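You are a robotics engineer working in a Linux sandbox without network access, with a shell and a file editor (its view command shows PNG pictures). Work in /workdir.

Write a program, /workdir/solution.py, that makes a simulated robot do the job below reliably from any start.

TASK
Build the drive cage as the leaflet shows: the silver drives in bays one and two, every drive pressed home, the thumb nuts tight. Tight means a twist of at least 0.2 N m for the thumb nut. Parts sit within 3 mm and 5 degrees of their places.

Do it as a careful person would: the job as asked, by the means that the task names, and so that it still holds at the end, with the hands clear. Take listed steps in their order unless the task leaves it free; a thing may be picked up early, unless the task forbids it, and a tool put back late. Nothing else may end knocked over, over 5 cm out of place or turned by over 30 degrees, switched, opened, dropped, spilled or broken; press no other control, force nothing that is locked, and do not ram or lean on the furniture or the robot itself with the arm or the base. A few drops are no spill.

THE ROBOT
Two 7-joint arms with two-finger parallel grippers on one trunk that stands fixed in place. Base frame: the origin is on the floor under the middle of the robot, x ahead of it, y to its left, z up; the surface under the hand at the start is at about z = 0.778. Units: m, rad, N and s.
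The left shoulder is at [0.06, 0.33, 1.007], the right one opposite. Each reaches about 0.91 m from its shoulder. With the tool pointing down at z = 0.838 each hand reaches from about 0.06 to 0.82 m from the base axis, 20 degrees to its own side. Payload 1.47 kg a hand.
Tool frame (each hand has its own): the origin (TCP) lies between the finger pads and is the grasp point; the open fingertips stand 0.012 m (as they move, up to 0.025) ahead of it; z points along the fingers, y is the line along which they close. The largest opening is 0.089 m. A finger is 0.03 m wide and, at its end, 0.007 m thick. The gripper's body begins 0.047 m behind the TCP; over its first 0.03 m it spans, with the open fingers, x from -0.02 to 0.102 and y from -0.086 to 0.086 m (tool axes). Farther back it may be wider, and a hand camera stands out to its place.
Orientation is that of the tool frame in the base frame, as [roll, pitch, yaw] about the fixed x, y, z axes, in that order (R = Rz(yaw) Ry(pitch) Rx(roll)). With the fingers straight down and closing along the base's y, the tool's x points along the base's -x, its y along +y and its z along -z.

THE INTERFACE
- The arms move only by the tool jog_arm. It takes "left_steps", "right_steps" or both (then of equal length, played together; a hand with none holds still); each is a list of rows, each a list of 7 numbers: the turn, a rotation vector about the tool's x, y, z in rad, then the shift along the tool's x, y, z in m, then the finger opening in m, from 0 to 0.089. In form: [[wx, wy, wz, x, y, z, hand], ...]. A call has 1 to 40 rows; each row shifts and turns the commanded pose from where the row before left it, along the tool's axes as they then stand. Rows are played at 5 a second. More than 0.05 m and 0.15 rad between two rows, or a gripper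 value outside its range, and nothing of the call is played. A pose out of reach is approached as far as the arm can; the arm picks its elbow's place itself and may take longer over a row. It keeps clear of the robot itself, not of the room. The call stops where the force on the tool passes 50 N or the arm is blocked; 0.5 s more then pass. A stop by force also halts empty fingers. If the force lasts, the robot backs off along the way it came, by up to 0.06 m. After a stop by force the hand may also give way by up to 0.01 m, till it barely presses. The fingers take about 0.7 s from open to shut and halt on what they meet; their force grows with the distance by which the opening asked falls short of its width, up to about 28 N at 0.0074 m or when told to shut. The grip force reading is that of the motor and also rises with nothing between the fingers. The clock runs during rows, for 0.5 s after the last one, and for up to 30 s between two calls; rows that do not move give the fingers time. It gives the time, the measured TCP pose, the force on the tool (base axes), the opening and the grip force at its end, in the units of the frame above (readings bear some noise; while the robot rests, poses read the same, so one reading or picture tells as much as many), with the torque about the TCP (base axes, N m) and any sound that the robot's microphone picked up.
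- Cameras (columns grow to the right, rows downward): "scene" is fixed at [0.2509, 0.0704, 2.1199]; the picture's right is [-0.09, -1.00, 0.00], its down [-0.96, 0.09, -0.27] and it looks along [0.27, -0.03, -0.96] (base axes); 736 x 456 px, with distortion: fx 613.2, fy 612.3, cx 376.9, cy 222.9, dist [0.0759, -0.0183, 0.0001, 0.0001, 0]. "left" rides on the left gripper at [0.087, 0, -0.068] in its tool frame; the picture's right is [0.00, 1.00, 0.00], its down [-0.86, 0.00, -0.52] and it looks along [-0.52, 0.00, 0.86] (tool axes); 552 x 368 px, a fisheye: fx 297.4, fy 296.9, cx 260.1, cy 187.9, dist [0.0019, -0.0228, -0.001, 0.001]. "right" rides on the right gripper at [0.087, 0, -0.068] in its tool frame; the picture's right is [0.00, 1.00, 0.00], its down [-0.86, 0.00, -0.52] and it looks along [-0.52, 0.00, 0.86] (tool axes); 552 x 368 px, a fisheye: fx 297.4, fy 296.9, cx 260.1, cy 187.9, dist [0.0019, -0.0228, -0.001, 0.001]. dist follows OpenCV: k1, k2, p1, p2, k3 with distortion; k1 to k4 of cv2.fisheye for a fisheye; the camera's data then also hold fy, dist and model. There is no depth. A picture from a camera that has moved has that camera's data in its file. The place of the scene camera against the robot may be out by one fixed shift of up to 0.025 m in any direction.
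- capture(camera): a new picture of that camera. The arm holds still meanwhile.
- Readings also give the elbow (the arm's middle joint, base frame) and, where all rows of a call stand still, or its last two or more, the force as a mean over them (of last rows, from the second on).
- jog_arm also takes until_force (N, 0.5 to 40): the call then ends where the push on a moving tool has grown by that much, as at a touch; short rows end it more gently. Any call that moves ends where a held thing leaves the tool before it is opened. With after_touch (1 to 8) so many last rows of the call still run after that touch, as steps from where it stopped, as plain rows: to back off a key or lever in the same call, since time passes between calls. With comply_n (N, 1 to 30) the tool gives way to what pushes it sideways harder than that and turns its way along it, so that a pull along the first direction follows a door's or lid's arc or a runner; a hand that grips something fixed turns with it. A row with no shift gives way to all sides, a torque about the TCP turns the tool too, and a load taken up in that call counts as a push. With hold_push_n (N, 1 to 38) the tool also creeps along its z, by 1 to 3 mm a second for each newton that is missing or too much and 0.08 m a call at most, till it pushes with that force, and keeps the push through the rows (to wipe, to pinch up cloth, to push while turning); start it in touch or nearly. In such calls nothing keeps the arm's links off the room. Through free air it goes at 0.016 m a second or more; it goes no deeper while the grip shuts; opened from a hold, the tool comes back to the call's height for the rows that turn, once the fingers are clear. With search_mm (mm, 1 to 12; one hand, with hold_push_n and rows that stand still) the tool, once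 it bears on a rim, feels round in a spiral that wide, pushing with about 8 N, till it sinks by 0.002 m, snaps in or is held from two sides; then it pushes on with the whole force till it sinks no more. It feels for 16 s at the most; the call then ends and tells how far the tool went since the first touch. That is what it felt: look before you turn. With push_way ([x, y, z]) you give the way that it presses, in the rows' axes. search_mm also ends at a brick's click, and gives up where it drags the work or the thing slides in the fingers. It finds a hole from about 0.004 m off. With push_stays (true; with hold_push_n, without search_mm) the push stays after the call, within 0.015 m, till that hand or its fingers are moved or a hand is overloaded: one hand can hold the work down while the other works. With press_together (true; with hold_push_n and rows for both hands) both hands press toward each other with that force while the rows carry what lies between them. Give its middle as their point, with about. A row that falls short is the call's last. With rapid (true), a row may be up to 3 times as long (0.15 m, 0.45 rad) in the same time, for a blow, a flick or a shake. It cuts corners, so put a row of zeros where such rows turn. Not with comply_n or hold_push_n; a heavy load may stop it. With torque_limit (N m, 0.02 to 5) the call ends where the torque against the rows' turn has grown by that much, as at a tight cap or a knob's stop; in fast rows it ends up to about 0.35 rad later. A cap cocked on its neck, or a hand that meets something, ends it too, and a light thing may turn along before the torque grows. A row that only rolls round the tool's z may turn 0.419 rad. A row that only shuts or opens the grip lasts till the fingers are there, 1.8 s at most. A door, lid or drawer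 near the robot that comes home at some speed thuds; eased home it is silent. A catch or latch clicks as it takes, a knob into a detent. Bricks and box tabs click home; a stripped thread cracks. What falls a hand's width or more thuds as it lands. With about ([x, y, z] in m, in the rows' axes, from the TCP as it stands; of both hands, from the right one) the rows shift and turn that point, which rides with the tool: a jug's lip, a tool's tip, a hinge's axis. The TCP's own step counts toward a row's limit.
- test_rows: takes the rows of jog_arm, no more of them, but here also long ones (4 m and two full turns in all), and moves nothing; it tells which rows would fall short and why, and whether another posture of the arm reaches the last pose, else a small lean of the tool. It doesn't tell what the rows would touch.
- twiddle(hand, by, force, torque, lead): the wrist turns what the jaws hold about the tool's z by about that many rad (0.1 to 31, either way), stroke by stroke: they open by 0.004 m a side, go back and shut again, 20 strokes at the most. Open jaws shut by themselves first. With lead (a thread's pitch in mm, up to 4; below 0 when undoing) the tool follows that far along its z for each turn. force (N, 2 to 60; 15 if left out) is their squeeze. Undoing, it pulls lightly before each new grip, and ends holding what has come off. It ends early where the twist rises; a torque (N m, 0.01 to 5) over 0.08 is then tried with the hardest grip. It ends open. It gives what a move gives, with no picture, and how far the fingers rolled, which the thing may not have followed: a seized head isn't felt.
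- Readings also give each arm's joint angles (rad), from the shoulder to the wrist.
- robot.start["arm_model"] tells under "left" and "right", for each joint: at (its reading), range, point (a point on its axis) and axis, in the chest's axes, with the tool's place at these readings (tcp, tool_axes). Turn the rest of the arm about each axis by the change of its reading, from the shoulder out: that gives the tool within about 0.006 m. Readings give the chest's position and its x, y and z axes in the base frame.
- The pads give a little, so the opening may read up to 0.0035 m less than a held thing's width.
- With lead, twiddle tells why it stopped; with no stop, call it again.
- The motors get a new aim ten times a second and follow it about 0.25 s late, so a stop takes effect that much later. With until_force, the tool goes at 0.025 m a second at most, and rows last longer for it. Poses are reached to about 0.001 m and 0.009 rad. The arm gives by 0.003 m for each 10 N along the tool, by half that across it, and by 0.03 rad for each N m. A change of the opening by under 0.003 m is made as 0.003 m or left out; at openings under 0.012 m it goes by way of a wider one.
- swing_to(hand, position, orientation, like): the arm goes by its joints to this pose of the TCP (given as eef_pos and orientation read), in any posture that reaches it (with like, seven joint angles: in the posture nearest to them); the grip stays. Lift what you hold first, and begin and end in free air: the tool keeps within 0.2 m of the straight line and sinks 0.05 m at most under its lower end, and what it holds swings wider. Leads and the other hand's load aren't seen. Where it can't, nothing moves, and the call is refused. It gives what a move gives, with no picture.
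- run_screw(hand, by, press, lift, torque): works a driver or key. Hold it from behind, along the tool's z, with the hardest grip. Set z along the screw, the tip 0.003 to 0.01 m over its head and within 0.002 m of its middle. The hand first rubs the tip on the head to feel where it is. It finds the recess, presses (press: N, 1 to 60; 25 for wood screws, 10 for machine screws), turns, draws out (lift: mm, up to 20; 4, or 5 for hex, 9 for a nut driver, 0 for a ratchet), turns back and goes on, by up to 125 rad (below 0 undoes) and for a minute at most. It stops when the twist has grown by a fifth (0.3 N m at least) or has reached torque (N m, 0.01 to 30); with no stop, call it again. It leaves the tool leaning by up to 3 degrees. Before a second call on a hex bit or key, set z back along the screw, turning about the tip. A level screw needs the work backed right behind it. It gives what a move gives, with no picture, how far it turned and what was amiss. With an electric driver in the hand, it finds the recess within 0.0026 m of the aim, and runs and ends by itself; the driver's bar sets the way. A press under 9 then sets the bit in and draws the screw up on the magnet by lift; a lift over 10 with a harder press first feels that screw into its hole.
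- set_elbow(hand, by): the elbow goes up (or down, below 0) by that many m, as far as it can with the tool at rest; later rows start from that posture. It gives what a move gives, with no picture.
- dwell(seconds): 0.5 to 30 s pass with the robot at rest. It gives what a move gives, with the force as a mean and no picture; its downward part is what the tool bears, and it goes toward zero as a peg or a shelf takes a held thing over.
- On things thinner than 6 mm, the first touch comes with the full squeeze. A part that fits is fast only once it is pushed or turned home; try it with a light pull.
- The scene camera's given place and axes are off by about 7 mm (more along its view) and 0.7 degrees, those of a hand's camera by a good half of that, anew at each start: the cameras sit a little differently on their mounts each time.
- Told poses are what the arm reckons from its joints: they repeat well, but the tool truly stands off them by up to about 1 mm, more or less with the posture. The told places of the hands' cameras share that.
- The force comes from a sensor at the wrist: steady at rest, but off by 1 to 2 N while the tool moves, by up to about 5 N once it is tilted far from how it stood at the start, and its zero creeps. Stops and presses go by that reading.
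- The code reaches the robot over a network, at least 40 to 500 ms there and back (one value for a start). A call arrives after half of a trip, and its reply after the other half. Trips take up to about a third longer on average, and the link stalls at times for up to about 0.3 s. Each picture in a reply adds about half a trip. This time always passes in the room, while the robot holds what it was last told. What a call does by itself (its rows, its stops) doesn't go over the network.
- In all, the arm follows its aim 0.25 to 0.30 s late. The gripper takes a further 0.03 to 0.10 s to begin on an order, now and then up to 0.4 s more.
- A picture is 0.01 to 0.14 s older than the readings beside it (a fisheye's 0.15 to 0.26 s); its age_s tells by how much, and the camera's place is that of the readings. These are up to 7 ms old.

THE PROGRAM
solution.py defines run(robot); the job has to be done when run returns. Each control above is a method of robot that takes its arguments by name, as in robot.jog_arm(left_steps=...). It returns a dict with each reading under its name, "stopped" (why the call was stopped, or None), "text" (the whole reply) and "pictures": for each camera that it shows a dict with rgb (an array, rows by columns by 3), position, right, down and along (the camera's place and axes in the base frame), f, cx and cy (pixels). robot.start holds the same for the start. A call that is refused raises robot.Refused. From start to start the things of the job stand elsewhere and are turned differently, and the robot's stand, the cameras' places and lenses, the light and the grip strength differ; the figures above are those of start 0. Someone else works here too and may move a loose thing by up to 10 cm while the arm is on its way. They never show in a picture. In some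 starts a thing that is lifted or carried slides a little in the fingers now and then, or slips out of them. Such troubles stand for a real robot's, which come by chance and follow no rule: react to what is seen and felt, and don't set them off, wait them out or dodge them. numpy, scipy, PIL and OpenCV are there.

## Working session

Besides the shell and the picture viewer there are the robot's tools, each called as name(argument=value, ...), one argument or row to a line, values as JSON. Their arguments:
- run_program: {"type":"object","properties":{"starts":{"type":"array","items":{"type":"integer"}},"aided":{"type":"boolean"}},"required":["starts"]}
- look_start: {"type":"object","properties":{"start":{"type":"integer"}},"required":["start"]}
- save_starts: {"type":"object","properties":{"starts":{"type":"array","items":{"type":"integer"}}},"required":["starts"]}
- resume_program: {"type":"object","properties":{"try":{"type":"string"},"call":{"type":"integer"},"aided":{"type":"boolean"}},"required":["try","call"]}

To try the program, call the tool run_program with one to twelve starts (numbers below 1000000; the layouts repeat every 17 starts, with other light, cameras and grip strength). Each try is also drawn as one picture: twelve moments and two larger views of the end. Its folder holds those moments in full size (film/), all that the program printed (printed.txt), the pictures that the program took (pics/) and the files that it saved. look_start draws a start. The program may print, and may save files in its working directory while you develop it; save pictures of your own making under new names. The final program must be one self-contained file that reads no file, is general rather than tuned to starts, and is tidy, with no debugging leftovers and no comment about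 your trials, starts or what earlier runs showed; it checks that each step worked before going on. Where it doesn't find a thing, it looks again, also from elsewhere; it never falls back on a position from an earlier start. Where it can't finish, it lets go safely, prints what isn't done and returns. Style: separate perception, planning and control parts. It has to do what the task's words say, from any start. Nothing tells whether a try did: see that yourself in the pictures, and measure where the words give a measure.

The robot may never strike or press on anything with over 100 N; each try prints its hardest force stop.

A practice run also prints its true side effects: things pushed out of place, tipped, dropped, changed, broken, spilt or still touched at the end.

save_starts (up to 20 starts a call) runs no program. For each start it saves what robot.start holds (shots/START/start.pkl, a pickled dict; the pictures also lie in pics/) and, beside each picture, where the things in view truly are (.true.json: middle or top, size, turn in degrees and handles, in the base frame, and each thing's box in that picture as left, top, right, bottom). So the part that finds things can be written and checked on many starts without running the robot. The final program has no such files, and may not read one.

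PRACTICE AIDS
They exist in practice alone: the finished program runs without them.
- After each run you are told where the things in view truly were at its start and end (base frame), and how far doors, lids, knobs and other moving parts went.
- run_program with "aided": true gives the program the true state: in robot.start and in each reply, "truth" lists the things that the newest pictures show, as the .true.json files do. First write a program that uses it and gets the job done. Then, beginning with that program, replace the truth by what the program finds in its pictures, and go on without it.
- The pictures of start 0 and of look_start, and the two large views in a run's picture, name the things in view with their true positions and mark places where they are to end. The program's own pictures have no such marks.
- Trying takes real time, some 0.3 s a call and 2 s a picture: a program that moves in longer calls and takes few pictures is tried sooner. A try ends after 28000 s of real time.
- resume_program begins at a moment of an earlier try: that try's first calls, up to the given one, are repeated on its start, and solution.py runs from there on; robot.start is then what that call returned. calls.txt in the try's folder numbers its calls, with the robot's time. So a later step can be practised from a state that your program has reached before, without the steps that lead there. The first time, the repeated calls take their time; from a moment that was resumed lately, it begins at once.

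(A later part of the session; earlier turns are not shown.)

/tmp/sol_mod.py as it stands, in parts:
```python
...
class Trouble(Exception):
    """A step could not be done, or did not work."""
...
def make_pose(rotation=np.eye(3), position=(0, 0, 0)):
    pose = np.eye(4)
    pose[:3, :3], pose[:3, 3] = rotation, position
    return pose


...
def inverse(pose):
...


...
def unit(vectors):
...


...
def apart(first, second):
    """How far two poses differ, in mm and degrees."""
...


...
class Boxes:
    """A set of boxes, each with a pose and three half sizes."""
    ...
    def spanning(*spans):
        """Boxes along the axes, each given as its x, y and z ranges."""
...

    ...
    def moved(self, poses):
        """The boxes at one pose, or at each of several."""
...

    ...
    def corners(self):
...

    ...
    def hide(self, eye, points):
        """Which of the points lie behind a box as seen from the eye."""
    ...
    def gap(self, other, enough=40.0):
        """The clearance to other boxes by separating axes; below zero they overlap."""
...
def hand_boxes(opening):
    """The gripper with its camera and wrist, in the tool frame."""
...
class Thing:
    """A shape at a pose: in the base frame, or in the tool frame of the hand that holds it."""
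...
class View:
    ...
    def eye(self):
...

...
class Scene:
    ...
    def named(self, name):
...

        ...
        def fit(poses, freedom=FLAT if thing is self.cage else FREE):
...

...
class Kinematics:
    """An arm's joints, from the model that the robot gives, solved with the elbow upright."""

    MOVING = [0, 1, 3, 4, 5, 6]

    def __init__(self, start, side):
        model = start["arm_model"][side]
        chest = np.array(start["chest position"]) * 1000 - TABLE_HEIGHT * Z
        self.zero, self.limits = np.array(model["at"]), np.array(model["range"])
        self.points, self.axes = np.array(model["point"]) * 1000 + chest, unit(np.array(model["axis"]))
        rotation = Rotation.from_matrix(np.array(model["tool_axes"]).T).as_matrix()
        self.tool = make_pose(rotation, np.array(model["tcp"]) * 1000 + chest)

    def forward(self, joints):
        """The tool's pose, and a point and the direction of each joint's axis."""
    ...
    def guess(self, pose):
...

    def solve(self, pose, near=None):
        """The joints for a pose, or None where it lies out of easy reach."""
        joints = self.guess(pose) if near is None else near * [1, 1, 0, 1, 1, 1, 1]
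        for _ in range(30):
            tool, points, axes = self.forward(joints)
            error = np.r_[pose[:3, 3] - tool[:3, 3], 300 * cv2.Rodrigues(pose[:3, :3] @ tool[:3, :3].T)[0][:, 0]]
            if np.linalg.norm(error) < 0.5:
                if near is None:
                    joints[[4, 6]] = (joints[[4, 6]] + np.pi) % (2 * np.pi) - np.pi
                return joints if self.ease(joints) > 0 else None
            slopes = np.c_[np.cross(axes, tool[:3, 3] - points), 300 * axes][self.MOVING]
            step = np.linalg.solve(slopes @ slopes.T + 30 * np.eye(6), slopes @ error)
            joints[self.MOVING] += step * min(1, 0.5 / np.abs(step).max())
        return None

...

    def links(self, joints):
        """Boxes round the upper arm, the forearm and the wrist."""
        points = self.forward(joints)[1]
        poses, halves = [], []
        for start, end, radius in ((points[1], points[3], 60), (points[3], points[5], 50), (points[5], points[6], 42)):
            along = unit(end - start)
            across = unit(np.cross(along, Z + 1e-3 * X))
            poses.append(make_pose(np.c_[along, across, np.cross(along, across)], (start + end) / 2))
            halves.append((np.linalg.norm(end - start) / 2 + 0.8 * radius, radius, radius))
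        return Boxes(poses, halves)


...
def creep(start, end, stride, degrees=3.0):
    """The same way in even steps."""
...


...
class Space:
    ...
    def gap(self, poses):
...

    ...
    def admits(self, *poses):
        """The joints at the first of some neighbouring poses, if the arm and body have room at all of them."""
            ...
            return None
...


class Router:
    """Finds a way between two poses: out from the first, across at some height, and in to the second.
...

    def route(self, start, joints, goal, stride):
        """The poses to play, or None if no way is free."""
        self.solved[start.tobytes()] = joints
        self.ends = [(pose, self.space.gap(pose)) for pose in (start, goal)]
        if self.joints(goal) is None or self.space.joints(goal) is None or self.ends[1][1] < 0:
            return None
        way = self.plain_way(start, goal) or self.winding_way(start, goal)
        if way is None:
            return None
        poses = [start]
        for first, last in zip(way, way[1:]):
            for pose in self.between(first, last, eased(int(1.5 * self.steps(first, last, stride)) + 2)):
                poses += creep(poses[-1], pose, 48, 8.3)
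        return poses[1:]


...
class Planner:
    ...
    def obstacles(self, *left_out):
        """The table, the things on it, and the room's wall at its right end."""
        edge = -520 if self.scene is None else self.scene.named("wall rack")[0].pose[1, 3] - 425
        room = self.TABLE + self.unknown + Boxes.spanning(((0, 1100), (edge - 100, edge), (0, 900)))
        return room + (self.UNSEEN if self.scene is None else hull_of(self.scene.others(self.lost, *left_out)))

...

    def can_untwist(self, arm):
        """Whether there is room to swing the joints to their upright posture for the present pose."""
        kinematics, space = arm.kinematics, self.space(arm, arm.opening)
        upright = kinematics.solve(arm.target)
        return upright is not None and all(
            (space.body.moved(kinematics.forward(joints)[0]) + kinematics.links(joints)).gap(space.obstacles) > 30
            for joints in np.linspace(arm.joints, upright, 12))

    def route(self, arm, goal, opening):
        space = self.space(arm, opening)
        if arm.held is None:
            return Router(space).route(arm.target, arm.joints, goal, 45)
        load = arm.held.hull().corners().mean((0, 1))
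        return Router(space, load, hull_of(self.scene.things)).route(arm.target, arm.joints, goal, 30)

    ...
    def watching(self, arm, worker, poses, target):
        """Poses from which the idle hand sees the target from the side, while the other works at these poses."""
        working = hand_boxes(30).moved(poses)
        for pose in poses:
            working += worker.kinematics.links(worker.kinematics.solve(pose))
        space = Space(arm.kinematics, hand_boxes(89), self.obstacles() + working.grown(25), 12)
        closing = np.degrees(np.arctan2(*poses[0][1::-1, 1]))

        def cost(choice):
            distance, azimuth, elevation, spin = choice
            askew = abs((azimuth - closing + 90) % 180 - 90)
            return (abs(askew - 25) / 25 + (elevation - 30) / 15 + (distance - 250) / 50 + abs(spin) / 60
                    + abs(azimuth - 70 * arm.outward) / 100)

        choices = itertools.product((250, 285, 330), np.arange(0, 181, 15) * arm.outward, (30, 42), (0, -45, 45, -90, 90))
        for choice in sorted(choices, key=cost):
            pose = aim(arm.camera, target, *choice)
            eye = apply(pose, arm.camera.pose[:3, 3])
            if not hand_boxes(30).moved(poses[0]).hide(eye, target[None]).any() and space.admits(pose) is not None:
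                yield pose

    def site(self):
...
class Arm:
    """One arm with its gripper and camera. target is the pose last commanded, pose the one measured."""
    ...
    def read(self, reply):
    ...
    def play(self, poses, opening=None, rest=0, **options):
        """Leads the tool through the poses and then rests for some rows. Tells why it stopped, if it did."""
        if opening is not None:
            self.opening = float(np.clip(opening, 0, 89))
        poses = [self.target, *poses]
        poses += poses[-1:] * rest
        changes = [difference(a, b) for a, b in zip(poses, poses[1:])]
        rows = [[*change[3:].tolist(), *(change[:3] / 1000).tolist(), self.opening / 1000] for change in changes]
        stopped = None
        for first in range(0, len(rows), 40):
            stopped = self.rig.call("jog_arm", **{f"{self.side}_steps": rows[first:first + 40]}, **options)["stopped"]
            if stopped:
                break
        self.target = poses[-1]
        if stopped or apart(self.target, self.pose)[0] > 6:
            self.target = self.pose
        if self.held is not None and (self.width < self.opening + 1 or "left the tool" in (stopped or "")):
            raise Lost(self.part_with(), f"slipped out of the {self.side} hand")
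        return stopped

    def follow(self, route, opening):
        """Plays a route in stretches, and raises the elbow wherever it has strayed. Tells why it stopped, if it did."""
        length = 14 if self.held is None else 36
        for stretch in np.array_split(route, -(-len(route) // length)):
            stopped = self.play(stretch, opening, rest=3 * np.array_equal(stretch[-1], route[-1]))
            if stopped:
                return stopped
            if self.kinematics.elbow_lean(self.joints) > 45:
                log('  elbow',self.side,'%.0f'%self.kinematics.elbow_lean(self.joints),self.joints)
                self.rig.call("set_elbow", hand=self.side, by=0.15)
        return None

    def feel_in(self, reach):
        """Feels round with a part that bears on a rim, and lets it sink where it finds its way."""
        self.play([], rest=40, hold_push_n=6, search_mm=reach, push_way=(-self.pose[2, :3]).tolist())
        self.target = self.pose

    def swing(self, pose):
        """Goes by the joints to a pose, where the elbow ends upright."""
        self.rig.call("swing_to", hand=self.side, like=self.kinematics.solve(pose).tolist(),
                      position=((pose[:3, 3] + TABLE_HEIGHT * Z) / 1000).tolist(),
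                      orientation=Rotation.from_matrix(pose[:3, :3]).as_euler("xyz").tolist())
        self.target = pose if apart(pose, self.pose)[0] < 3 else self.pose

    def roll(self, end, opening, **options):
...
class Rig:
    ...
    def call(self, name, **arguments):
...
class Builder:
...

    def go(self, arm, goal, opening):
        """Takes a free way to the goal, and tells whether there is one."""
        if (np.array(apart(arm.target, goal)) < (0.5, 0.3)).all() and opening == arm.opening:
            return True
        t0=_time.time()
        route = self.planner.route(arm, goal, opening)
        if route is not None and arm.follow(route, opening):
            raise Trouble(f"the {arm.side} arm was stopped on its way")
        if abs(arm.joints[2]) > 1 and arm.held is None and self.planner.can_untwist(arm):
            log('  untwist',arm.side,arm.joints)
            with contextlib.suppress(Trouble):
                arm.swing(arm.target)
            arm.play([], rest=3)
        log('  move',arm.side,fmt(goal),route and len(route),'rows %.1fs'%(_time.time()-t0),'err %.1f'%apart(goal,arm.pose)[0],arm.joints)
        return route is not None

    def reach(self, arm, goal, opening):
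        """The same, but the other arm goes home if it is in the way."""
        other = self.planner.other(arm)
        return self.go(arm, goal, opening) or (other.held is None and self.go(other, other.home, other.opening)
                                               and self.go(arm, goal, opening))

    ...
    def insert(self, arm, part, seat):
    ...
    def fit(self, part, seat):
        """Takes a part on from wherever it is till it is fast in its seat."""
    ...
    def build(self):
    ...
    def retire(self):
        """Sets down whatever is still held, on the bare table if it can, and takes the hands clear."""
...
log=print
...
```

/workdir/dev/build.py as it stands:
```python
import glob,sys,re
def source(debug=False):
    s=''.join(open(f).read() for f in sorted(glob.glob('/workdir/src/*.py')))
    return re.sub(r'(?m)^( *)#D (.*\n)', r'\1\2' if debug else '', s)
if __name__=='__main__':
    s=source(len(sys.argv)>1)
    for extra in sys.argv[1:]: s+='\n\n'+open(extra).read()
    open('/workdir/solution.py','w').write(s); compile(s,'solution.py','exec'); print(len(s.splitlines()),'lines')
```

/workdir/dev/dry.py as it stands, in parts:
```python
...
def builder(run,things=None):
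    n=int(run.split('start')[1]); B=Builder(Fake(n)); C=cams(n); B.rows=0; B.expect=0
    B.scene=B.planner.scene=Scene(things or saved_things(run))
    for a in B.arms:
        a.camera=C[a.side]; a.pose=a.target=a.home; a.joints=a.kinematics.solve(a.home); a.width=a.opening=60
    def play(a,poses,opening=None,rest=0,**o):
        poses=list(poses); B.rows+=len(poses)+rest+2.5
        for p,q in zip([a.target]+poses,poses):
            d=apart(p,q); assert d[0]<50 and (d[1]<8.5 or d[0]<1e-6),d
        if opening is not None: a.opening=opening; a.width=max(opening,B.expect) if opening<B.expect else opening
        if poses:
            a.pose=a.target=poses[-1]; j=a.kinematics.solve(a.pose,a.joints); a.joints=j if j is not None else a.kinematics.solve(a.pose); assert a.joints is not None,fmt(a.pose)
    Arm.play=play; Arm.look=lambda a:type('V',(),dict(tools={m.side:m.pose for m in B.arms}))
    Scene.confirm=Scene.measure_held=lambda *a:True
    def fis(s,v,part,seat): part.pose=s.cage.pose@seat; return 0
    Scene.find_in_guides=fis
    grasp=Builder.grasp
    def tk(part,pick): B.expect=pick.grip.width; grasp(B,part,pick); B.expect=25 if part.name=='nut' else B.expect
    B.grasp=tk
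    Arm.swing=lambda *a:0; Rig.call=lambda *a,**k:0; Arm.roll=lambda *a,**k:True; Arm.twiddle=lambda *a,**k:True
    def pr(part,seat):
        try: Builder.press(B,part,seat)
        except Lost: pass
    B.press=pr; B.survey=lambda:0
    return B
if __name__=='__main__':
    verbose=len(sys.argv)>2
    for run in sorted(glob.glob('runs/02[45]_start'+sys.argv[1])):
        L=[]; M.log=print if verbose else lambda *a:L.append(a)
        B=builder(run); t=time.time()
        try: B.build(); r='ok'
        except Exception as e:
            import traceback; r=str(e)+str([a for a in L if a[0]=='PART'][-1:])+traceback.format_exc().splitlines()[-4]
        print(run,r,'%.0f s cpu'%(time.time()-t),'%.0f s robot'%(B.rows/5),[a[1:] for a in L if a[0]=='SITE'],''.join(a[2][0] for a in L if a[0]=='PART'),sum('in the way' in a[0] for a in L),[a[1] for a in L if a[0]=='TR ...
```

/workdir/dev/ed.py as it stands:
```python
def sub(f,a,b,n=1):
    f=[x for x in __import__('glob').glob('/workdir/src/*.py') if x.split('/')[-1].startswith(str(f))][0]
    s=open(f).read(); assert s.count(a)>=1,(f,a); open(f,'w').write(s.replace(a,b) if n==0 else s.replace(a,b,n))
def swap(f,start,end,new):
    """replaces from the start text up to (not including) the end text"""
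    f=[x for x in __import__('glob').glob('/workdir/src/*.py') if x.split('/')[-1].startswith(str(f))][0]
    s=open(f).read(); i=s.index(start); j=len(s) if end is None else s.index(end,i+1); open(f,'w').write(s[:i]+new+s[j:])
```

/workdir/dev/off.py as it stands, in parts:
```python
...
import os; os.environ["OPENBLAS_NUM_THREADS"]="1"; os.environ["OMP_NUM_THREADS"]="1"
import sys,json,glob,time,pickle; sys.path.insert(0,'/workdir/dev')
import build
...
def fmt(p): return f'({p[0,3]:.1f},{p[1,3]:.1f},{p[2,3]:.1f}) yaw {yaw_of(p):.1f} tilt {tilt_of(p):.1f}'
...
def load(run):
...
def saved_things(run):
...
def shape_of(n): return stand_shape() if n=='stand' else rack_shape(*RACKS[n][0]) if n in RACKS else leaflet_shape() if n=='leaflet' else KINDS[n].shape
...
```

```bash
cd /workdir; cat > /tmp/e.py <<'EOF'
import sys; sys.path.insert(0,'/workdir/dev')
from ed import *
swap(40,'    def solve(self, pose, near=None):','    def links(self','''    def slopes(self, joints, pose):
        """How the tool moves with each joint, and how far it has to go to a pose."""
        tool, points, axes = self.forward(joints)
        error = np.r_[pose[:3, 3] - tool[:3, 3], 300 * cv2.Rodrigues(pose[:3, :3] @ tool[:3, :3].T)[0][:, 0]]
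        return np.c_[np.cross(axes, tool[:3, 3] - points), 300 * axes], error

    def solve(self, pose, near=None):
        """The joints for a pose, or None where it lies out of easy reach."""
        joints = self.guess(pose) if near is None else near * [1, 1, 0, 1, 1, 1, 1]
        for _ in range(30):
            slopes, error = self.slopes(joints, pose)
            if np.linalg.norm(error) < 0.5:
                if near is None:
                    joints[[4, 6]] = (joints[[4, 6]] + np.pi) % (2 * np.pi) - np.pi
                return joints if self.ease(joints) > 0 else None
            slopes = slopes[self.MOVING]
            step = np.linalg.solve(slopes @ slopes.T + 30 * np.eye(6), slopes @ error)
            joints[self.MOVING] += step * min(1, 0.5 / np.abs(step).max())
        return None

    def ease(self, joints):
        """How far the joints are from their limits, a straight elbow and a straight wrist, in rad."""
        return min((joints - self.limits[:, 0]).min() - 0.1, (self.limits[:, 1] - joints).min() - 0.1,
                   1.9 - abs(joints[0]), joints[3] - 0.65, joints[5] - 0.2, 2.6 - joints[5])

    def stray(self, joints):
        """How far the elbow leans aside or the shoulder is twisted, as a share of what routes allow for."""
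        points = self.forward(joints)[1]
        lean = (points[3] - points[1]) @ unit(np.cross(Z, points[5] - points[1]))
        return max(abs(lean) / self.LEAN, abs(joints[2]))

    def upright_stretch(self, joints, route):
        """The first part of a route, till the elbow strays as the arm turns each joint as little as it can."""
        for count, pose in enumerate(route):
            for _ in range(2):
                slopes, error = self.slopes(joints, pose)
                joints = joints + np.linalg.lstsq(slopes.T, error, rcond=1e-4)[0]
            if count > 1 and self.stray(joints) > 1:
                return route[:count]
        return route

''')
sub(40,"    MOVING = [0, 1, 3, 4, 5, 6]\n","    MOVING = [0, 1, 3, 4, 5, 6]\n    LEAN = 45\n")
sub(40,"creep(poses[-1], pose, 48, 8.3)","creep(poses[-1], pose, 43, 7.8)")
swap(60,'    def follow(self','    def feel_in','')
sub(60,'''        self.target = poses[-1]
        if stopped or apart(self.target, self.pose)[0] > 6:
            self.target = self.pose
''','''        self.target = poses[-1]
        distance, angle = apart(self.target, self.pose)
        if stopped or distance > 6 or (rest > 1 and angle > 0.8):
            #D if not stopped and not options: log('  resync',self.side,'%.1f %.1f'%(distance,angle))
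            self.target = self.pose
        elif rest > 1 and distance > 1.5:
            #D if not options: log('  sync',self.side,'%.1f %.1f'%(distance,angle))
            self.target = make_pose(self.target[:3, :3], self.pose[:3, 3])
''')
sub(60,'''        self.target = pose if apart(pose, self.pose)[0] < 3 else self.pose
''','''        #D if apart(pose,self.pose)[0]>2: log('  swing err',self.side,apart(pose,self.pose))
        self.target = pose if apart(pose, self.pose)[0] < 6 else self.pose

    def raise_elbow(self):
        self.rig.call("set_elbow", hand=self.side, by=0.15)
        self.target = self.pose
''')
swap(50,'    def can_untwist','    def route(','''    def can_straighten(self, arm):
        """Whether there is room to swing the joints to their upright posture for the present pose."""
        kinematics, space = arm.kinematics, self.space(arm, arm.opening)
        upright, here = kinematics.solve(arm.target), inverse(kinematics.forward(arm.joints)[0]) @ arm.target
        if upright is None:
            return False
        postures = np.linspace(arm.joints, upright, 12)
        return (space.gap([kinematics.forward(joints)[0] @ here for joints in postures]) > 7
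                and all(kinematics.links(joints).gap(space.obstacles) > 0 for joints in postures[4:]))

''')
sub(50,"Router(space).route(arm.target, arm.joints, goal, 45)","Router(space).route(arm.target, arm.joints, goal, 42)")
sub(50,'''        """The table, the things on it, and the room's wall at its right end."""''','''        """The table, the things on it, and the room's wall at its right end, with room for the elbow to lean."""''')
sub(50,'''        room = self.TABLE + self.unknown + Boxes.spanning(((0, 1100), (edge - 100, edge), (0, 900)))
''','''        wall = Boxes.spanning(((100, 1100), (edge - 100, edge), (0, 900)),
                              ((-500, 100), (edge - 100, edge + Kinematics.LEAN), (0, 900)))
        room = self.TABLE + self.unknown + wall
''')
swap(80,'    def go(self','    def reach(','''    def straighten(self, arm):
        """Brings an elbow that has strayed back upright, with the tool staying where it is."""
        stray = arm.kinematics.stray(arm.joints)
        if stray > 0.6 and self.planner.can_straighten(arm):
            #D log('  straighten',arm.side,'%.1f'%stray,arm.joints)
            with contextlib.suppress(Trouble):
                arm.swing(arm.target)
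        if arm.kinematics.stray(arm.joints) > 1.3:
            #D log('  elbow',arm.side,'%.1f'%arm.kinematics.stray(arm.joints),arm.joints)
            arm.raise_elbow()

    def go(self, arm, goal, opening):
        """Takes a free way to the goal, and tells whether there is one."""
        if (np.array(apart(arm.target, goal)) < (0.5, 0.3)).all() and opening == arm.opening:
            return True
        #D t0=_time.time()
        route = self.planner.route(arm, goal, opening)
        if route is None:
            #D log('  no way',arm.side,fmt(goal))
            return False
        #D n=len(route)
        while route:
            self.straighten(arm)
            stretch = arm.kinematics.upright_stretch(arm.joints, route)
            route = route[len(stretch):]
            if arm.play(stretch, opening, rest=0 if route else 3):
                raise Trouble(f"the {arm.side} arm was stopped on its way")
        #D log('  move',arm.side,fmt(goal),n,'rows %.1fs'%(_time.time()-t0),'err %.1f'%apart(goal,arm.pose)[0],arm.joints)
        return True

''')
EOF
python3 /tmp/e.py; grep -n "elbow_lean\|untwist" src/*.py dev/*.py | head; sed -n 1,40p dev/off.py
```

```text
dev/exp_ik.py:20:        elif n%3==2 or K.elbow_lean(arm.joints)>120:
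"""offline helpers: from off import * gives the program's names too"""
import os; os.environ["OPENBLAS_NUM_THREADS"]="1"; os.environ["OMP_NUM_THREADS"]="1"
import sys,json,glob,time,pickle; sys.path.insert(0,'/workdir/dev')
import build
open('/tmp/sol_mod.py','w').write(build.source(True)+'\nlog=print\nfmt=lambda p:f"({p[0,3]:.1f},{p[1,3]:.1f},{p[2,3]:.1f}) yaw {yaw_of(p):.1f} tilt {tilt_of(p):.1f}"'); sys.path.insert(0,'/tmp')
from sol_mod import *
np.set_printoptions(precision=2,suppress=True,linewidth=200)
def pic(f):
    p=json.load(open(f[:-4]+'.json')); p['rgb']=cv2.imread(f)[:,:,::-1].copy(); return p
def start_of(n): return pickle.load(open(f'/workdir/shots/{n%17}/start.pkl','rb'))
def rtool(r,side): return make_pose(Rotation.from_euler('xyz',r[side+'_orientation']).as_matrix(),np.array(r[side+'_eef_pos'])*1000-778*Z)
def cams(n,run=None):
    s=start_of(n); return {k:Camera(k,pic(f'{run}/pics/000_{k}.png') if run else s['pictures'][k],rtool(s,k)) for k in ('left','right')}
def view(C,f,w=None):
    k='left' if 'left' in f.split('/')[-1] else 'right'; v=View(C[k],pic(f),{},Boxes()); v.file=f; v.w=w
    if w is not None and 'hand_boxes' in globals(): v.hands=hand_boxes(w).moved(v.pose)
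    return v
def overlay(v,things,others=(),scale=3,crop=None,g=1.0,reach=2,pad=12):
    im=cv2.resize(np.clip(v.image**g*255,0,255).astype(np.uint8)[:,:,::-1],None,fx=scale,fy=scale,interpolation=cv2.INTER_CUBIC).copy(); allp=[]
    for _,t,seen in sightings([v],things,others):
        P,off,st,_=measure(v,t,seen,reach); T=t.shape.outline(t.pose_in(v),v.eye[:3,3])[1][seen]
        a=v.project(P); d=unit(v.project(P+0.1*T)-a); allp.append(a)
        for ai,di,o,s in zip(a,d,off,st):
            q=s*np.exp(-(o/1.2)**2); c=(0,255,0) if q>0.5 else (0,255,255) if q>0.2 else (0,0,255)
            p0,p1=(((ai+k*di+0.5)*scale-0.5)*16 for k in (-0.9,0.9)); cv2.line(im,tuple(p0.astype(int)),tuple(p1.astype(int)),c,1,cv2.LINE_AA,4)
    if crop is None and allp:
        a=np.concatenate(allp); crop=[*np.maximum(a.min(0)-pad,0),*(a.max(0)+pad)]
    if crop is not None and crop!='all':
        x0,y0,x1,y1=(int(c*scale) for c in crop); im=im[y0:y1,x0:x1]
    return im
def sheet(ims,out='/tmp/a.png',width=1400):
    rows=[[]]
    for i in ims:
        i=cv2.copyMakeBorder(i[:,:width-3],0,3,0,3,0)
        if sum(j.shape[1] for j in rows[-1])+i.shape[1]>width: rows.append([])
        rows[-1].append(i)
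    R=[]
    for r in rows:
        H=max(i.shape[0] for i in r); R.append(np.hstack([cv2.copyMakeBorder(i,0,H-i.shape[0],0,0,0) for i in r]))
    W=max(r.shape[1] for r in R); cv2.imwrite(out,np.vstack([cv2.copyMakeBorder(r,0,0,0,W-r.shape[1],0) for r in R]))
```

```bash
cd /workdir; python3 - <<'EOF'
s=open('dev/dry.py').read()
s=s.replace("a.pose=a.target=poses[-1]; j=a.kinematics.solve(a.pose,a.joints); a.joints=j if j is not None else a.kinematics.solve(a.pose); assert a.joints is not None,fmt(a.pose)",
"""a.pose=a.target=poses[-1]; j=a.joints
            for p in poses:
                for _ in range(3):
                    sl,e=a.kinematics.slopes(j,p); j=j+np.linalg.lstsq(sl.T,e,rcond=1e-4)[0]
                B.stray=max(B.stray,a.kinematics.stray(j)); B.low=min(B.low,a.kinematics.links(j).corners()[...,1].min()-B.scene.named('wall rack')[0].pose[1,3]+425); B.fold=max(B.fold,j[3])
            a.joints=j; assert (j>a.kinematics.limits[:,0]).all() and (j<a.kinematics.limits[:,1]).all(),j""")
s=s.replace("B.rows=0;","B.rows=0; B.stray=0; B.low=999; B.fold=0; B.swings=0; B.elbows=0;")
s=s.replace("Arm.swing=lambda *a:0;","""def sw(a,p): a.joints=a.kinematics.solve(p); B.swings+=1; B.rows+=7
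    def el(a): B.elbows+=1; j=a.kinematics.solve(a.target,a.joints); a.joints=a.joints if j is None else j
    Arm.swing=sw; Arm.raise_elbow=el
    pass;""")
s=s.replace("print(run,r,","print(run,r,'stray %.1f wall %.0f fold %.2f swings %d elbows %d'%(B.stray,B.low,B.fold,B.swings,B.elbows),")
s=s.replace("[a[1:] for a in L if a[0]=='SITE']","[a[3][:14] for a in L if a[0]=='SITE']")
open('dev/dry.py','w').write(s)
EOF
(python3 dev/dry.py '[0-5]' > /tmp/d1 2>&1 & python3 dev/dry.py '[6-9]' > /tmp/d2 2>&1; python3 dev/dry.py '1?' >> /tmp/d2 2>&1; wait); cat /tmp/d1 /tmp/d2 | cut -c1-250
```

```text
runs/024_start1 ok stray 1.0 wall 90 fold 2.86 swings 66 elbows 0 28 s cpu 980 s robot ['(381.3,-0.8,0.'] lrrlllllllllllrrlrr 0 []
runs/025_start3 ok stray 1.3 wall 175 fold 2.87 swings 46 elbows 0 30 s cpu 987 s robot ['(420.0,0.0,0.0'] rrrlllllllllllrrrrr 0 []
runs/025_start5 ok stray 1.5 wall -9 fold 2.94 swings 98 elbows 1 30 s cpu 1120 s robot ['(360.0,135.0,0'] lrrllllllllllllllrr 0 []
runs/025_start6 ok stray 1.0 wall 67 fold 2.79 swings 58 elbows 0 29 s cpu 1010 s robot ['(420.0,45.0,0.'] lrrlllllllllllrlrrr 0 []
runs/025_start8 ok stray 1.2 wall 90 fold 2.95 swings 82 elbows 0 29 s cpu 1035 s robot ['(330.0,30.0,0.'] lrrlllllllllllrrrrr 0 []
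runs/025_start11 ok stray 1.3 wall 143 fold 2.99 swings 86 elbows 0 28 s cpu 1058 s robot ['(330.0,0.0,0.0'] rrrlllllllllllrrrrr 0 []
runs/025_start13 ok stray 1.0 wall 89 fold 2.72 swings 43 elbows 0 30 s cpu 954 s robot ['(420.0,-15.0,0'] lrrlllllllllllrlrrr 0 []
runs/025_start14 ok stray 1.1 wall 65 fold 2.92 swings 82 elbows 0 30 s cpu 1065 s robot ['(360.0,30.0,0.'] rrrlllllllllllrrrrr 0 []
```

```bash
cd /workdir; cat > /tmp/e.py <<'EOF'
import sys; sys.path.insert(0,'/workdir/dev')
from ed import *
sub(40,'''"""How far the joints are from their limits, a straight elbow and a straight wrist, in rad."""''','''"""How far the joints are from their limits, a straight or folded elbow and a straight wrist, in rad."""''')
sub(40,"joints[3] - 0.65, joints[5] - 0.2,","joints[3] - 0.65, 2.95 - joints[3], joints[5] - 0.2,")
sub(50,'''            if not hand_boxes(30).moved(poses[0]).hide(eye, target[None]).any() and space.admits(pose) is not None:
                yield pose
''','''            joints = None if hand_boxes(30).moved(poses[0]).hide(eye, target[None]).any() else space.admits(pose)
            if joints is not None and arm.kinematics.ease(joints) > 0.25:
                yield pose
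''')
EOF
python3 /tmp/e.py; ls -d runs/02[45]_start* | tr '\n' ' '; (python3 dev/dry.py '[0-5]' > /tmp/d1 2>&1 & python3 dev/dry.py '[6-9]' > /tmp/d2 2>&1; python3 dev/dry.py '1?' >> /tmp/d2 2>&1; wait); cat /tmp/d1 /tmp/d2 | cut -c1-250; grep -n "def saved_things" -A14 dev/off.py
```

```text
runs/024_start1 runs/025_start11 runs/025_start13 runs/025_start14 runs/025_start3 runs/025_start5 runs/025_start6 runs/025_start8 runs/024_start1 ok stray 1.0 wall 90 fold 2.86 swings 55 elbows 0 29 s cpu 954 s robot ['(381.3,-0.8,0.'] lrrlllllllllllrrlrr 0 []
runs/025_start3 ok stray 1.3 wall 175 fold 2.87 swings 43 elbows 0 32 s cpu 984 s robot ['(420.0,0.0,0.0'] rrrlllllllllllrrrrr 0 []
runs/025_start5 ok stray 1.5 wall -9 fold 2.94 swings 85 elbows 2 33 s cpu 1091 s robot ['(360.0,135.0,0'] lrrllllllllllllllrr 0 []
runs/025_start6 ok stray 1.0 wall 67 fold 2.79 swings 54 elbows 0 30 s cpu 1002 s robot ['(420.0,45.0,0.'] lrrlllllllllllrlrrr 0 []
runs/025_start8 ok stray 1.0 wall 90 fold 2.95 swings 71 elbows 0 33 s cpu 1030 s robot ['(330.0,30.0,0.'] lrrllllllllllllrrrr 0 []
runs/025_start11 ok stray 1.1 wall 137 fold 2.92 swings 66 elbows 0 31 s cpu 1019 s robot ['(330.0,0.0,0.0'] rrrlllllllllllrrrrr 0 []
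runs/025_start13 ok stray 1.0 wall 89 fold 2.72 swings 43 elbows 0 30 s cpu 954 s robot ['(420.0,-15.0,0'] lrrlllllllllllrlrrr 0 []
runs/025_start14 ok stray 1.1 wall 65 fold 2.86 swings 57 elbows 0 32 s cpu 1029 s robot ['(360.0,30.0,0.'] rrrlllllllllllrrrrr 0 []
99:def saved_things(run):
100-    P,T,C=pickle.load(open(run+'/fit.pkl','rb'))
101-    return [Thing(n,shape_of(n),p) for n,p in T]+[Thing('stand',stand_shape(),at_height(p,0)) for n,p in T if n=='backplane']
102-def shape_of(n): return stand_shape() if n=='stand' else rack_shape(*RACKS[n][0]) if n in RACKS else leaflet_shape() if n=='leaflet' else KINDS[n].shape
103-def state(R,*ns):
104-    """views at these call numbers and the scene as believed before the first"""
105-    S=[s for s in R['shots'] if s['n'] in ns]; C={}; V=[shot_view(C,s) for s in S]
106-    for k in C: C[k].pose=S[0]['mounts'][k]
107-    sc=Scene([Thing(n,shape_of(n),p,h) for n,p,h in S[0]['things']])
108-    for n,seat in S[0]['fitted']: sc.cage.shape=sc.cage.shape.joined(shape_of(n),seat)
109-    return V,sc,S
110-def held_of(sc): return next(t for t in sc.things if t.holder)
111-def truth_of(S,name): return [(np.array(t['centre'])*1e3-778*Z,t['yaw'],t['tilt']) for s in S[:1] for t in s['truth'] or [] if name in t['name']]
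```

```bash
cd /workdir; cat > dev/scenes.py <<'EOF'
"""collects one surveyed scene for each layout"""
import sys; sys.path.insert(0,'/workdir/dev')
from off import *
S={}
for run in sorted(glob.glob('runs/0*_start*')):
    n=int(run.split('start')[1])%17
    try:
        if os.path.exists(run+'/rec.pkl'):
            R=pickle.load(open(run+'/rec.pkl','rb')); T=next(s['things'] for s in R['shots'] if s.get('things'))
            if all(h is None for *_,h in T) and len(T)>=25: S[n]=[(a,b) for a,b,_ in T]
        elif n not in S and os.path.exists(run+'/fit.pkl') and run[5:8] in('024','025'): S[n]=[(t.name,t.pose) for t in saved_things(run)]
    except Exception as e: pass
pickle.dump(S,open('dev/scenes.pkl','wb')); print({n:len(T) for n,T in sorted(S.items())})
EOF
python3 dev/scenes.py
python3 - <<'EOF'
s=open('/workdir/dev/dry.py').read()
i=s.index("if __name__=='__main__'")
s=s[:i]+'''if __name__=='__main__':
    verbose=len(sys.argv)>2; S=pickle.load(open('dev/scenes.pkl','rb'))
    for n in eval(sys.argv[1]):
        if n not in S: continue
        L=[]; M.log=print if verbose else lambda *a:L.append(a)
        B=builder(f'start{n}',[Thing(a,shape_of(a),p) for a,p in S[n]]); t=time.time()
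        try: B.build(); B.retire(); r='ok'
        except Exception as e:
            import traceback; r=str(e)+str([a for a in L if a[0]=='PART'][-1:])+traceback.format_exc().splitlines()[-4]
        print(n,r,'stray %.1f wall %.0f fold %.2f swings %d elbows %d'%(B.stray,B.low,B.fold,B.swings,B.elbows),'%.0f s cpu'%(time.time()-t),'%.0f s robot'%(B.rows/5),[a[3][:14] for a in L if a[0]=='SITE'],''.join(a[2][0] for a in L if a[0]=='PART'),[a[1] for a in L if a[0]=='TROUBLE'][:3],flush=True)
'''
s=s.replace("B.fold=max(B.fold,j[3])","B.fold=max(B.fold,j[3])\n                lo=a.kinematics.links(j).corners()[...,1].min(1)-B.scene.named('wall rack')[0].pose[1,3]+425\n                if lo.min()<15: M.log('NEAR WALL',fmt(p),j,lo)")
open('/workdir/dev/dry.py','w').write(s)
EOF
python3 dev/dry.py '[5]' v | grep -B3 -A3 "NEAR WALL" | cut -c1-170 | head -50
```

```text
{0: 25, 1: 25, 2: 25, 3: 25, 4: 25, 5: 25, 6: 25, 7: 25, 8: 25, 9: 25, 10: 25}
  line up [0. 0. 0. 0. 0. 0.]
  lower nut 125.0 125.0 [0. 0. 0.] False
  straighten right 1.0 [ 0.41 -0.33  0.42  2.29  0.63  0.86  2.05]
NEAR WALL (366.5,-100.4,290.0) yaw -63.5 tilt 157.5 [ 0.77 -0.55 -0.23  2.34  0.2   1.09  1.62] [ 10.32  41.19 227.96]
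NEAR WALL (363.5,-112.8,290.0) yaw -60.4 tilt 158.4 [ 0.76 -0.58 -0.24  2.36  0.17  1.11  1.57] [  3.88  35.58 218.96]
NEAR WALL (360.5,-125.7,290.0) yaw -57.3 tilt 159.4 [ 0.76 -0.61 -0.25  2.37  0.14  1.13  1.52] [ -2.5   29.33 209.79]
NEAR WALL (357.3,-139.0,290.0) yaw -54.1 tilt 160.4 [ 0.76 -0.64 -0.27  2.38  0.1   1.15  1.47] [ -8.75  23.14 200.5 ]
  elbow right 1.5 [ 0.76 -0.64 -0.27  2.38  0.1   1.15  1.47]
  straighten right 0.9 [ 0.41 -0.75 -0.12  2.42  0.1   1.33  0.91]
  straighten right 0.8 [ 0.23 -0.8  -0.09  2.43  0.06  1.42  0.56]
--
  stroke 25 [0. 0. 0.] [0. 0. 0.]
  twiddle 
  no way left (354.1,207.8,245.1) yaw 158.9 tilt 138.0
NEAR WALL (357.0,-211.2,290.0) yaw 15.6 tilt 180.0 [ 0.69 -0.56 -0.23  2.25 -0.12  1.44  0.24] [ 14.03  43.75 208.24]
NEAR WALL (361.5,-242.9,290.0) yaw 10.5 tilt 180.0 [ 0.64 -0.59 -0.27  2.26 -0.15  1.45  0.26] [ 11.38  42.36 183.36]
  elbow right 1.4 [ 0.64 -0.59 -0.27  2.26 -0.15  1.45  0.26]
  straighten right 1.0 [ 0.15 -0.71 -0.14  2.35 -0.09  1.5   0.05]
  move right (300.0,-380.0,290.0) yaw 0.0 tilt 180.0 29 rows 0.3s err 0.0 [-0.09 -0.81 -0.08  2.41 -0.05  1.54 -0.14]
--
  move right (402.0,69.0,172.0) yaw 60.0 tilt 180.0 11 rows 0.0s err 0.0 [ 0.86  0.2  -0.    1.85  0.    1.1  -0.19]
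  stroke 25 [0. 0. 0.] [0. 0. 0.]
  twiddle 
NEAR WALL (334.3,-229.1,252.0) yaw 20.2 tilt 180.0 [ 0.6  -0.66 -0.18  2.43 -0.11  1.37  0.12] [  9.92  40.84 193.87]
NEAR WALL (326.4,-263.6,260.7) yaw 15.6 tilt 180.0 [ 0.54 -0.73 -0.21  2.44 -0.14  1.43  0.13] [  5.61  36.09 166.26]
  elbow right 1.5 [ 0.54 -0.73 -0.21  2.44 -0.14  1.43  0.13]
  straighten right 0.7 [ 0.16 -0.79 -0.09  2.44 -0.06  1.49 -0.03]
  move right (300.0,-380.0,290.0) yaw 0.0 tilt 180.0 18 rows 0.1s err 0.0 [-0.06 -0.81 -0.09  2.41 -0.07  1.54 -0.12]
```

```bash
cd /workdir; cat > /tmp/e.py <<'EOF'
import sys; sys.path.insert(0,'/workdir/dev')
from ed import *
sub(50,'''        return (space.gap([kinematics.forward(joints)[0] @ here for joints in postures]) > 7
                and all(kinematics.links(joints).gap(space.obstacles) > 0 for joints in postures[4:]))
''','''        gaps = [kinematics.links(joints).gap(space.obstacles, 5) for joints in postures]
        return min(gaps) > gaps[0] - 5 and space.gap([kinematics.forward(joints)[0] @ here for joints in postures]) > 7
''')
EOF
python3 /tmp/e.py; sed -i "s/        elif n not in S and/        if n not in S and/; s/T=next(s\['things'\] for s in R\['shots'\] if s.get('things'))/T=next((s['things'] for s in R['shots'] if s.get('things')),[])/" dev/scenes.py; python3 dev/scenes.py; (python3 dev/dry.py 'range(0,17,2)' > /tmp/d1 2>&1 & python3 dev/dry.py 'range(1,17,2)' > /tmp/d2 2>&1; wait); cat /tmp/d1 /tmp/d2 | cut -c1-250
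```

```text
{0: 25, 1: 25, 2: 25, 3: 25, 4: 25, 5: 25, 6: 25, 7: 25, 8: 25, 9: 25, 10: 25, 11: 25, 13: 25, 14: 25}
0 ok stray 1.0 wall 103 fold 2.72 swings 58 elbows 0 30 s cpu 1040 s robot ['(420.0,90.0,0.'] lrrlllllllllllrllrr []
2 ok stray 1.0 wall 30 fold 2.95 swings 84 elbows 0 30 s cpu 1077 s robot ['(330.0,135.0,0'] lrrlllllllllllrllrr []
4 ok stray 1.1 wall 44 fold 2.84 swings 73 elbows 0 30 s cpu 1069 s robot ['(360.0,15.0,0.'] lrrlllllllllllrllrr []
6 ok stray 1.0 wall 67 fold 2.79 swings 56 elbows 0 31 s cpu 1013 s robot ['(420.0,45.0,0.'] lrrlllllllllllrlrrr []
8 ok stray 1.4 wall 90 fold 2.95 swings 75 elbows 0 33 s cpu 1045 s robot ['(330.0,30.0,0.'] lrrllllllllllllrrrr []
10 ok stray 1.0 wall 86 fold 2.76 swings 70 elbows 0 30 s cpu 1051 s robot ['(360.0,30.0,0.'] lrrlllllllllllrlrrr []
14 ok stray 1.1 wall 65 fold 2.86 swings 59 elbows 0 33 s cpu 1041 s robot ['(360.0,30.0,0.'] rrrlllllllllllrrrrr []
1 ok stray 1.0 wall 90 fold 2.86 swings 56 elbows 0 29 s cpu 954 s robot ['(381.3,-0.9,0.'] lrrlllllllllllrrlrr []
3 ok stray 1.3 wall 175 fold 2.87 swings 45 elbows 0 32 s cpu 992 s robot ['(420.0,0.0,0.0'] rrrlllllllllllrrrrr []
5 ok stray 1.0 wall 17 fold 2.93 swings 86 elbows 0 32 s cpu 1098 s robot ['(360.0,135.0,0'] lrrllllllllllllllrr []
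7 ok stray 1.0 wall 82 fold 2.82 swings 83 elbows 0 31 s cpu 1112 s robot ['(330.0,180.0,0'] lrrllllllllllllllrr []
9 ok stray 1.3 wall 66 fold 2.81 swings 36 elbows 0 28 s cpu 958 s robot ['(465.0,15.0,0.'] lrrlllllllllllrlrrr []
11 ok stray 1.1 wall 137 fold 2.92 swings 69 elbows 0 32 s cpu 1030 s robot ['(330.0,0.0,0.0'] rrrlllllllllllrrrrr []
13 ok stray 1.0 wall 89 fold 2.72 swings 45 elbows 0 31 s cpu 963 s robot ['(420.0,-15.0,0'] lrrlllllllllllrlrrr []
```

```bash
cd /workdir; python3 dev/build.py dev/rec.py
```

```text
2193 lines
```

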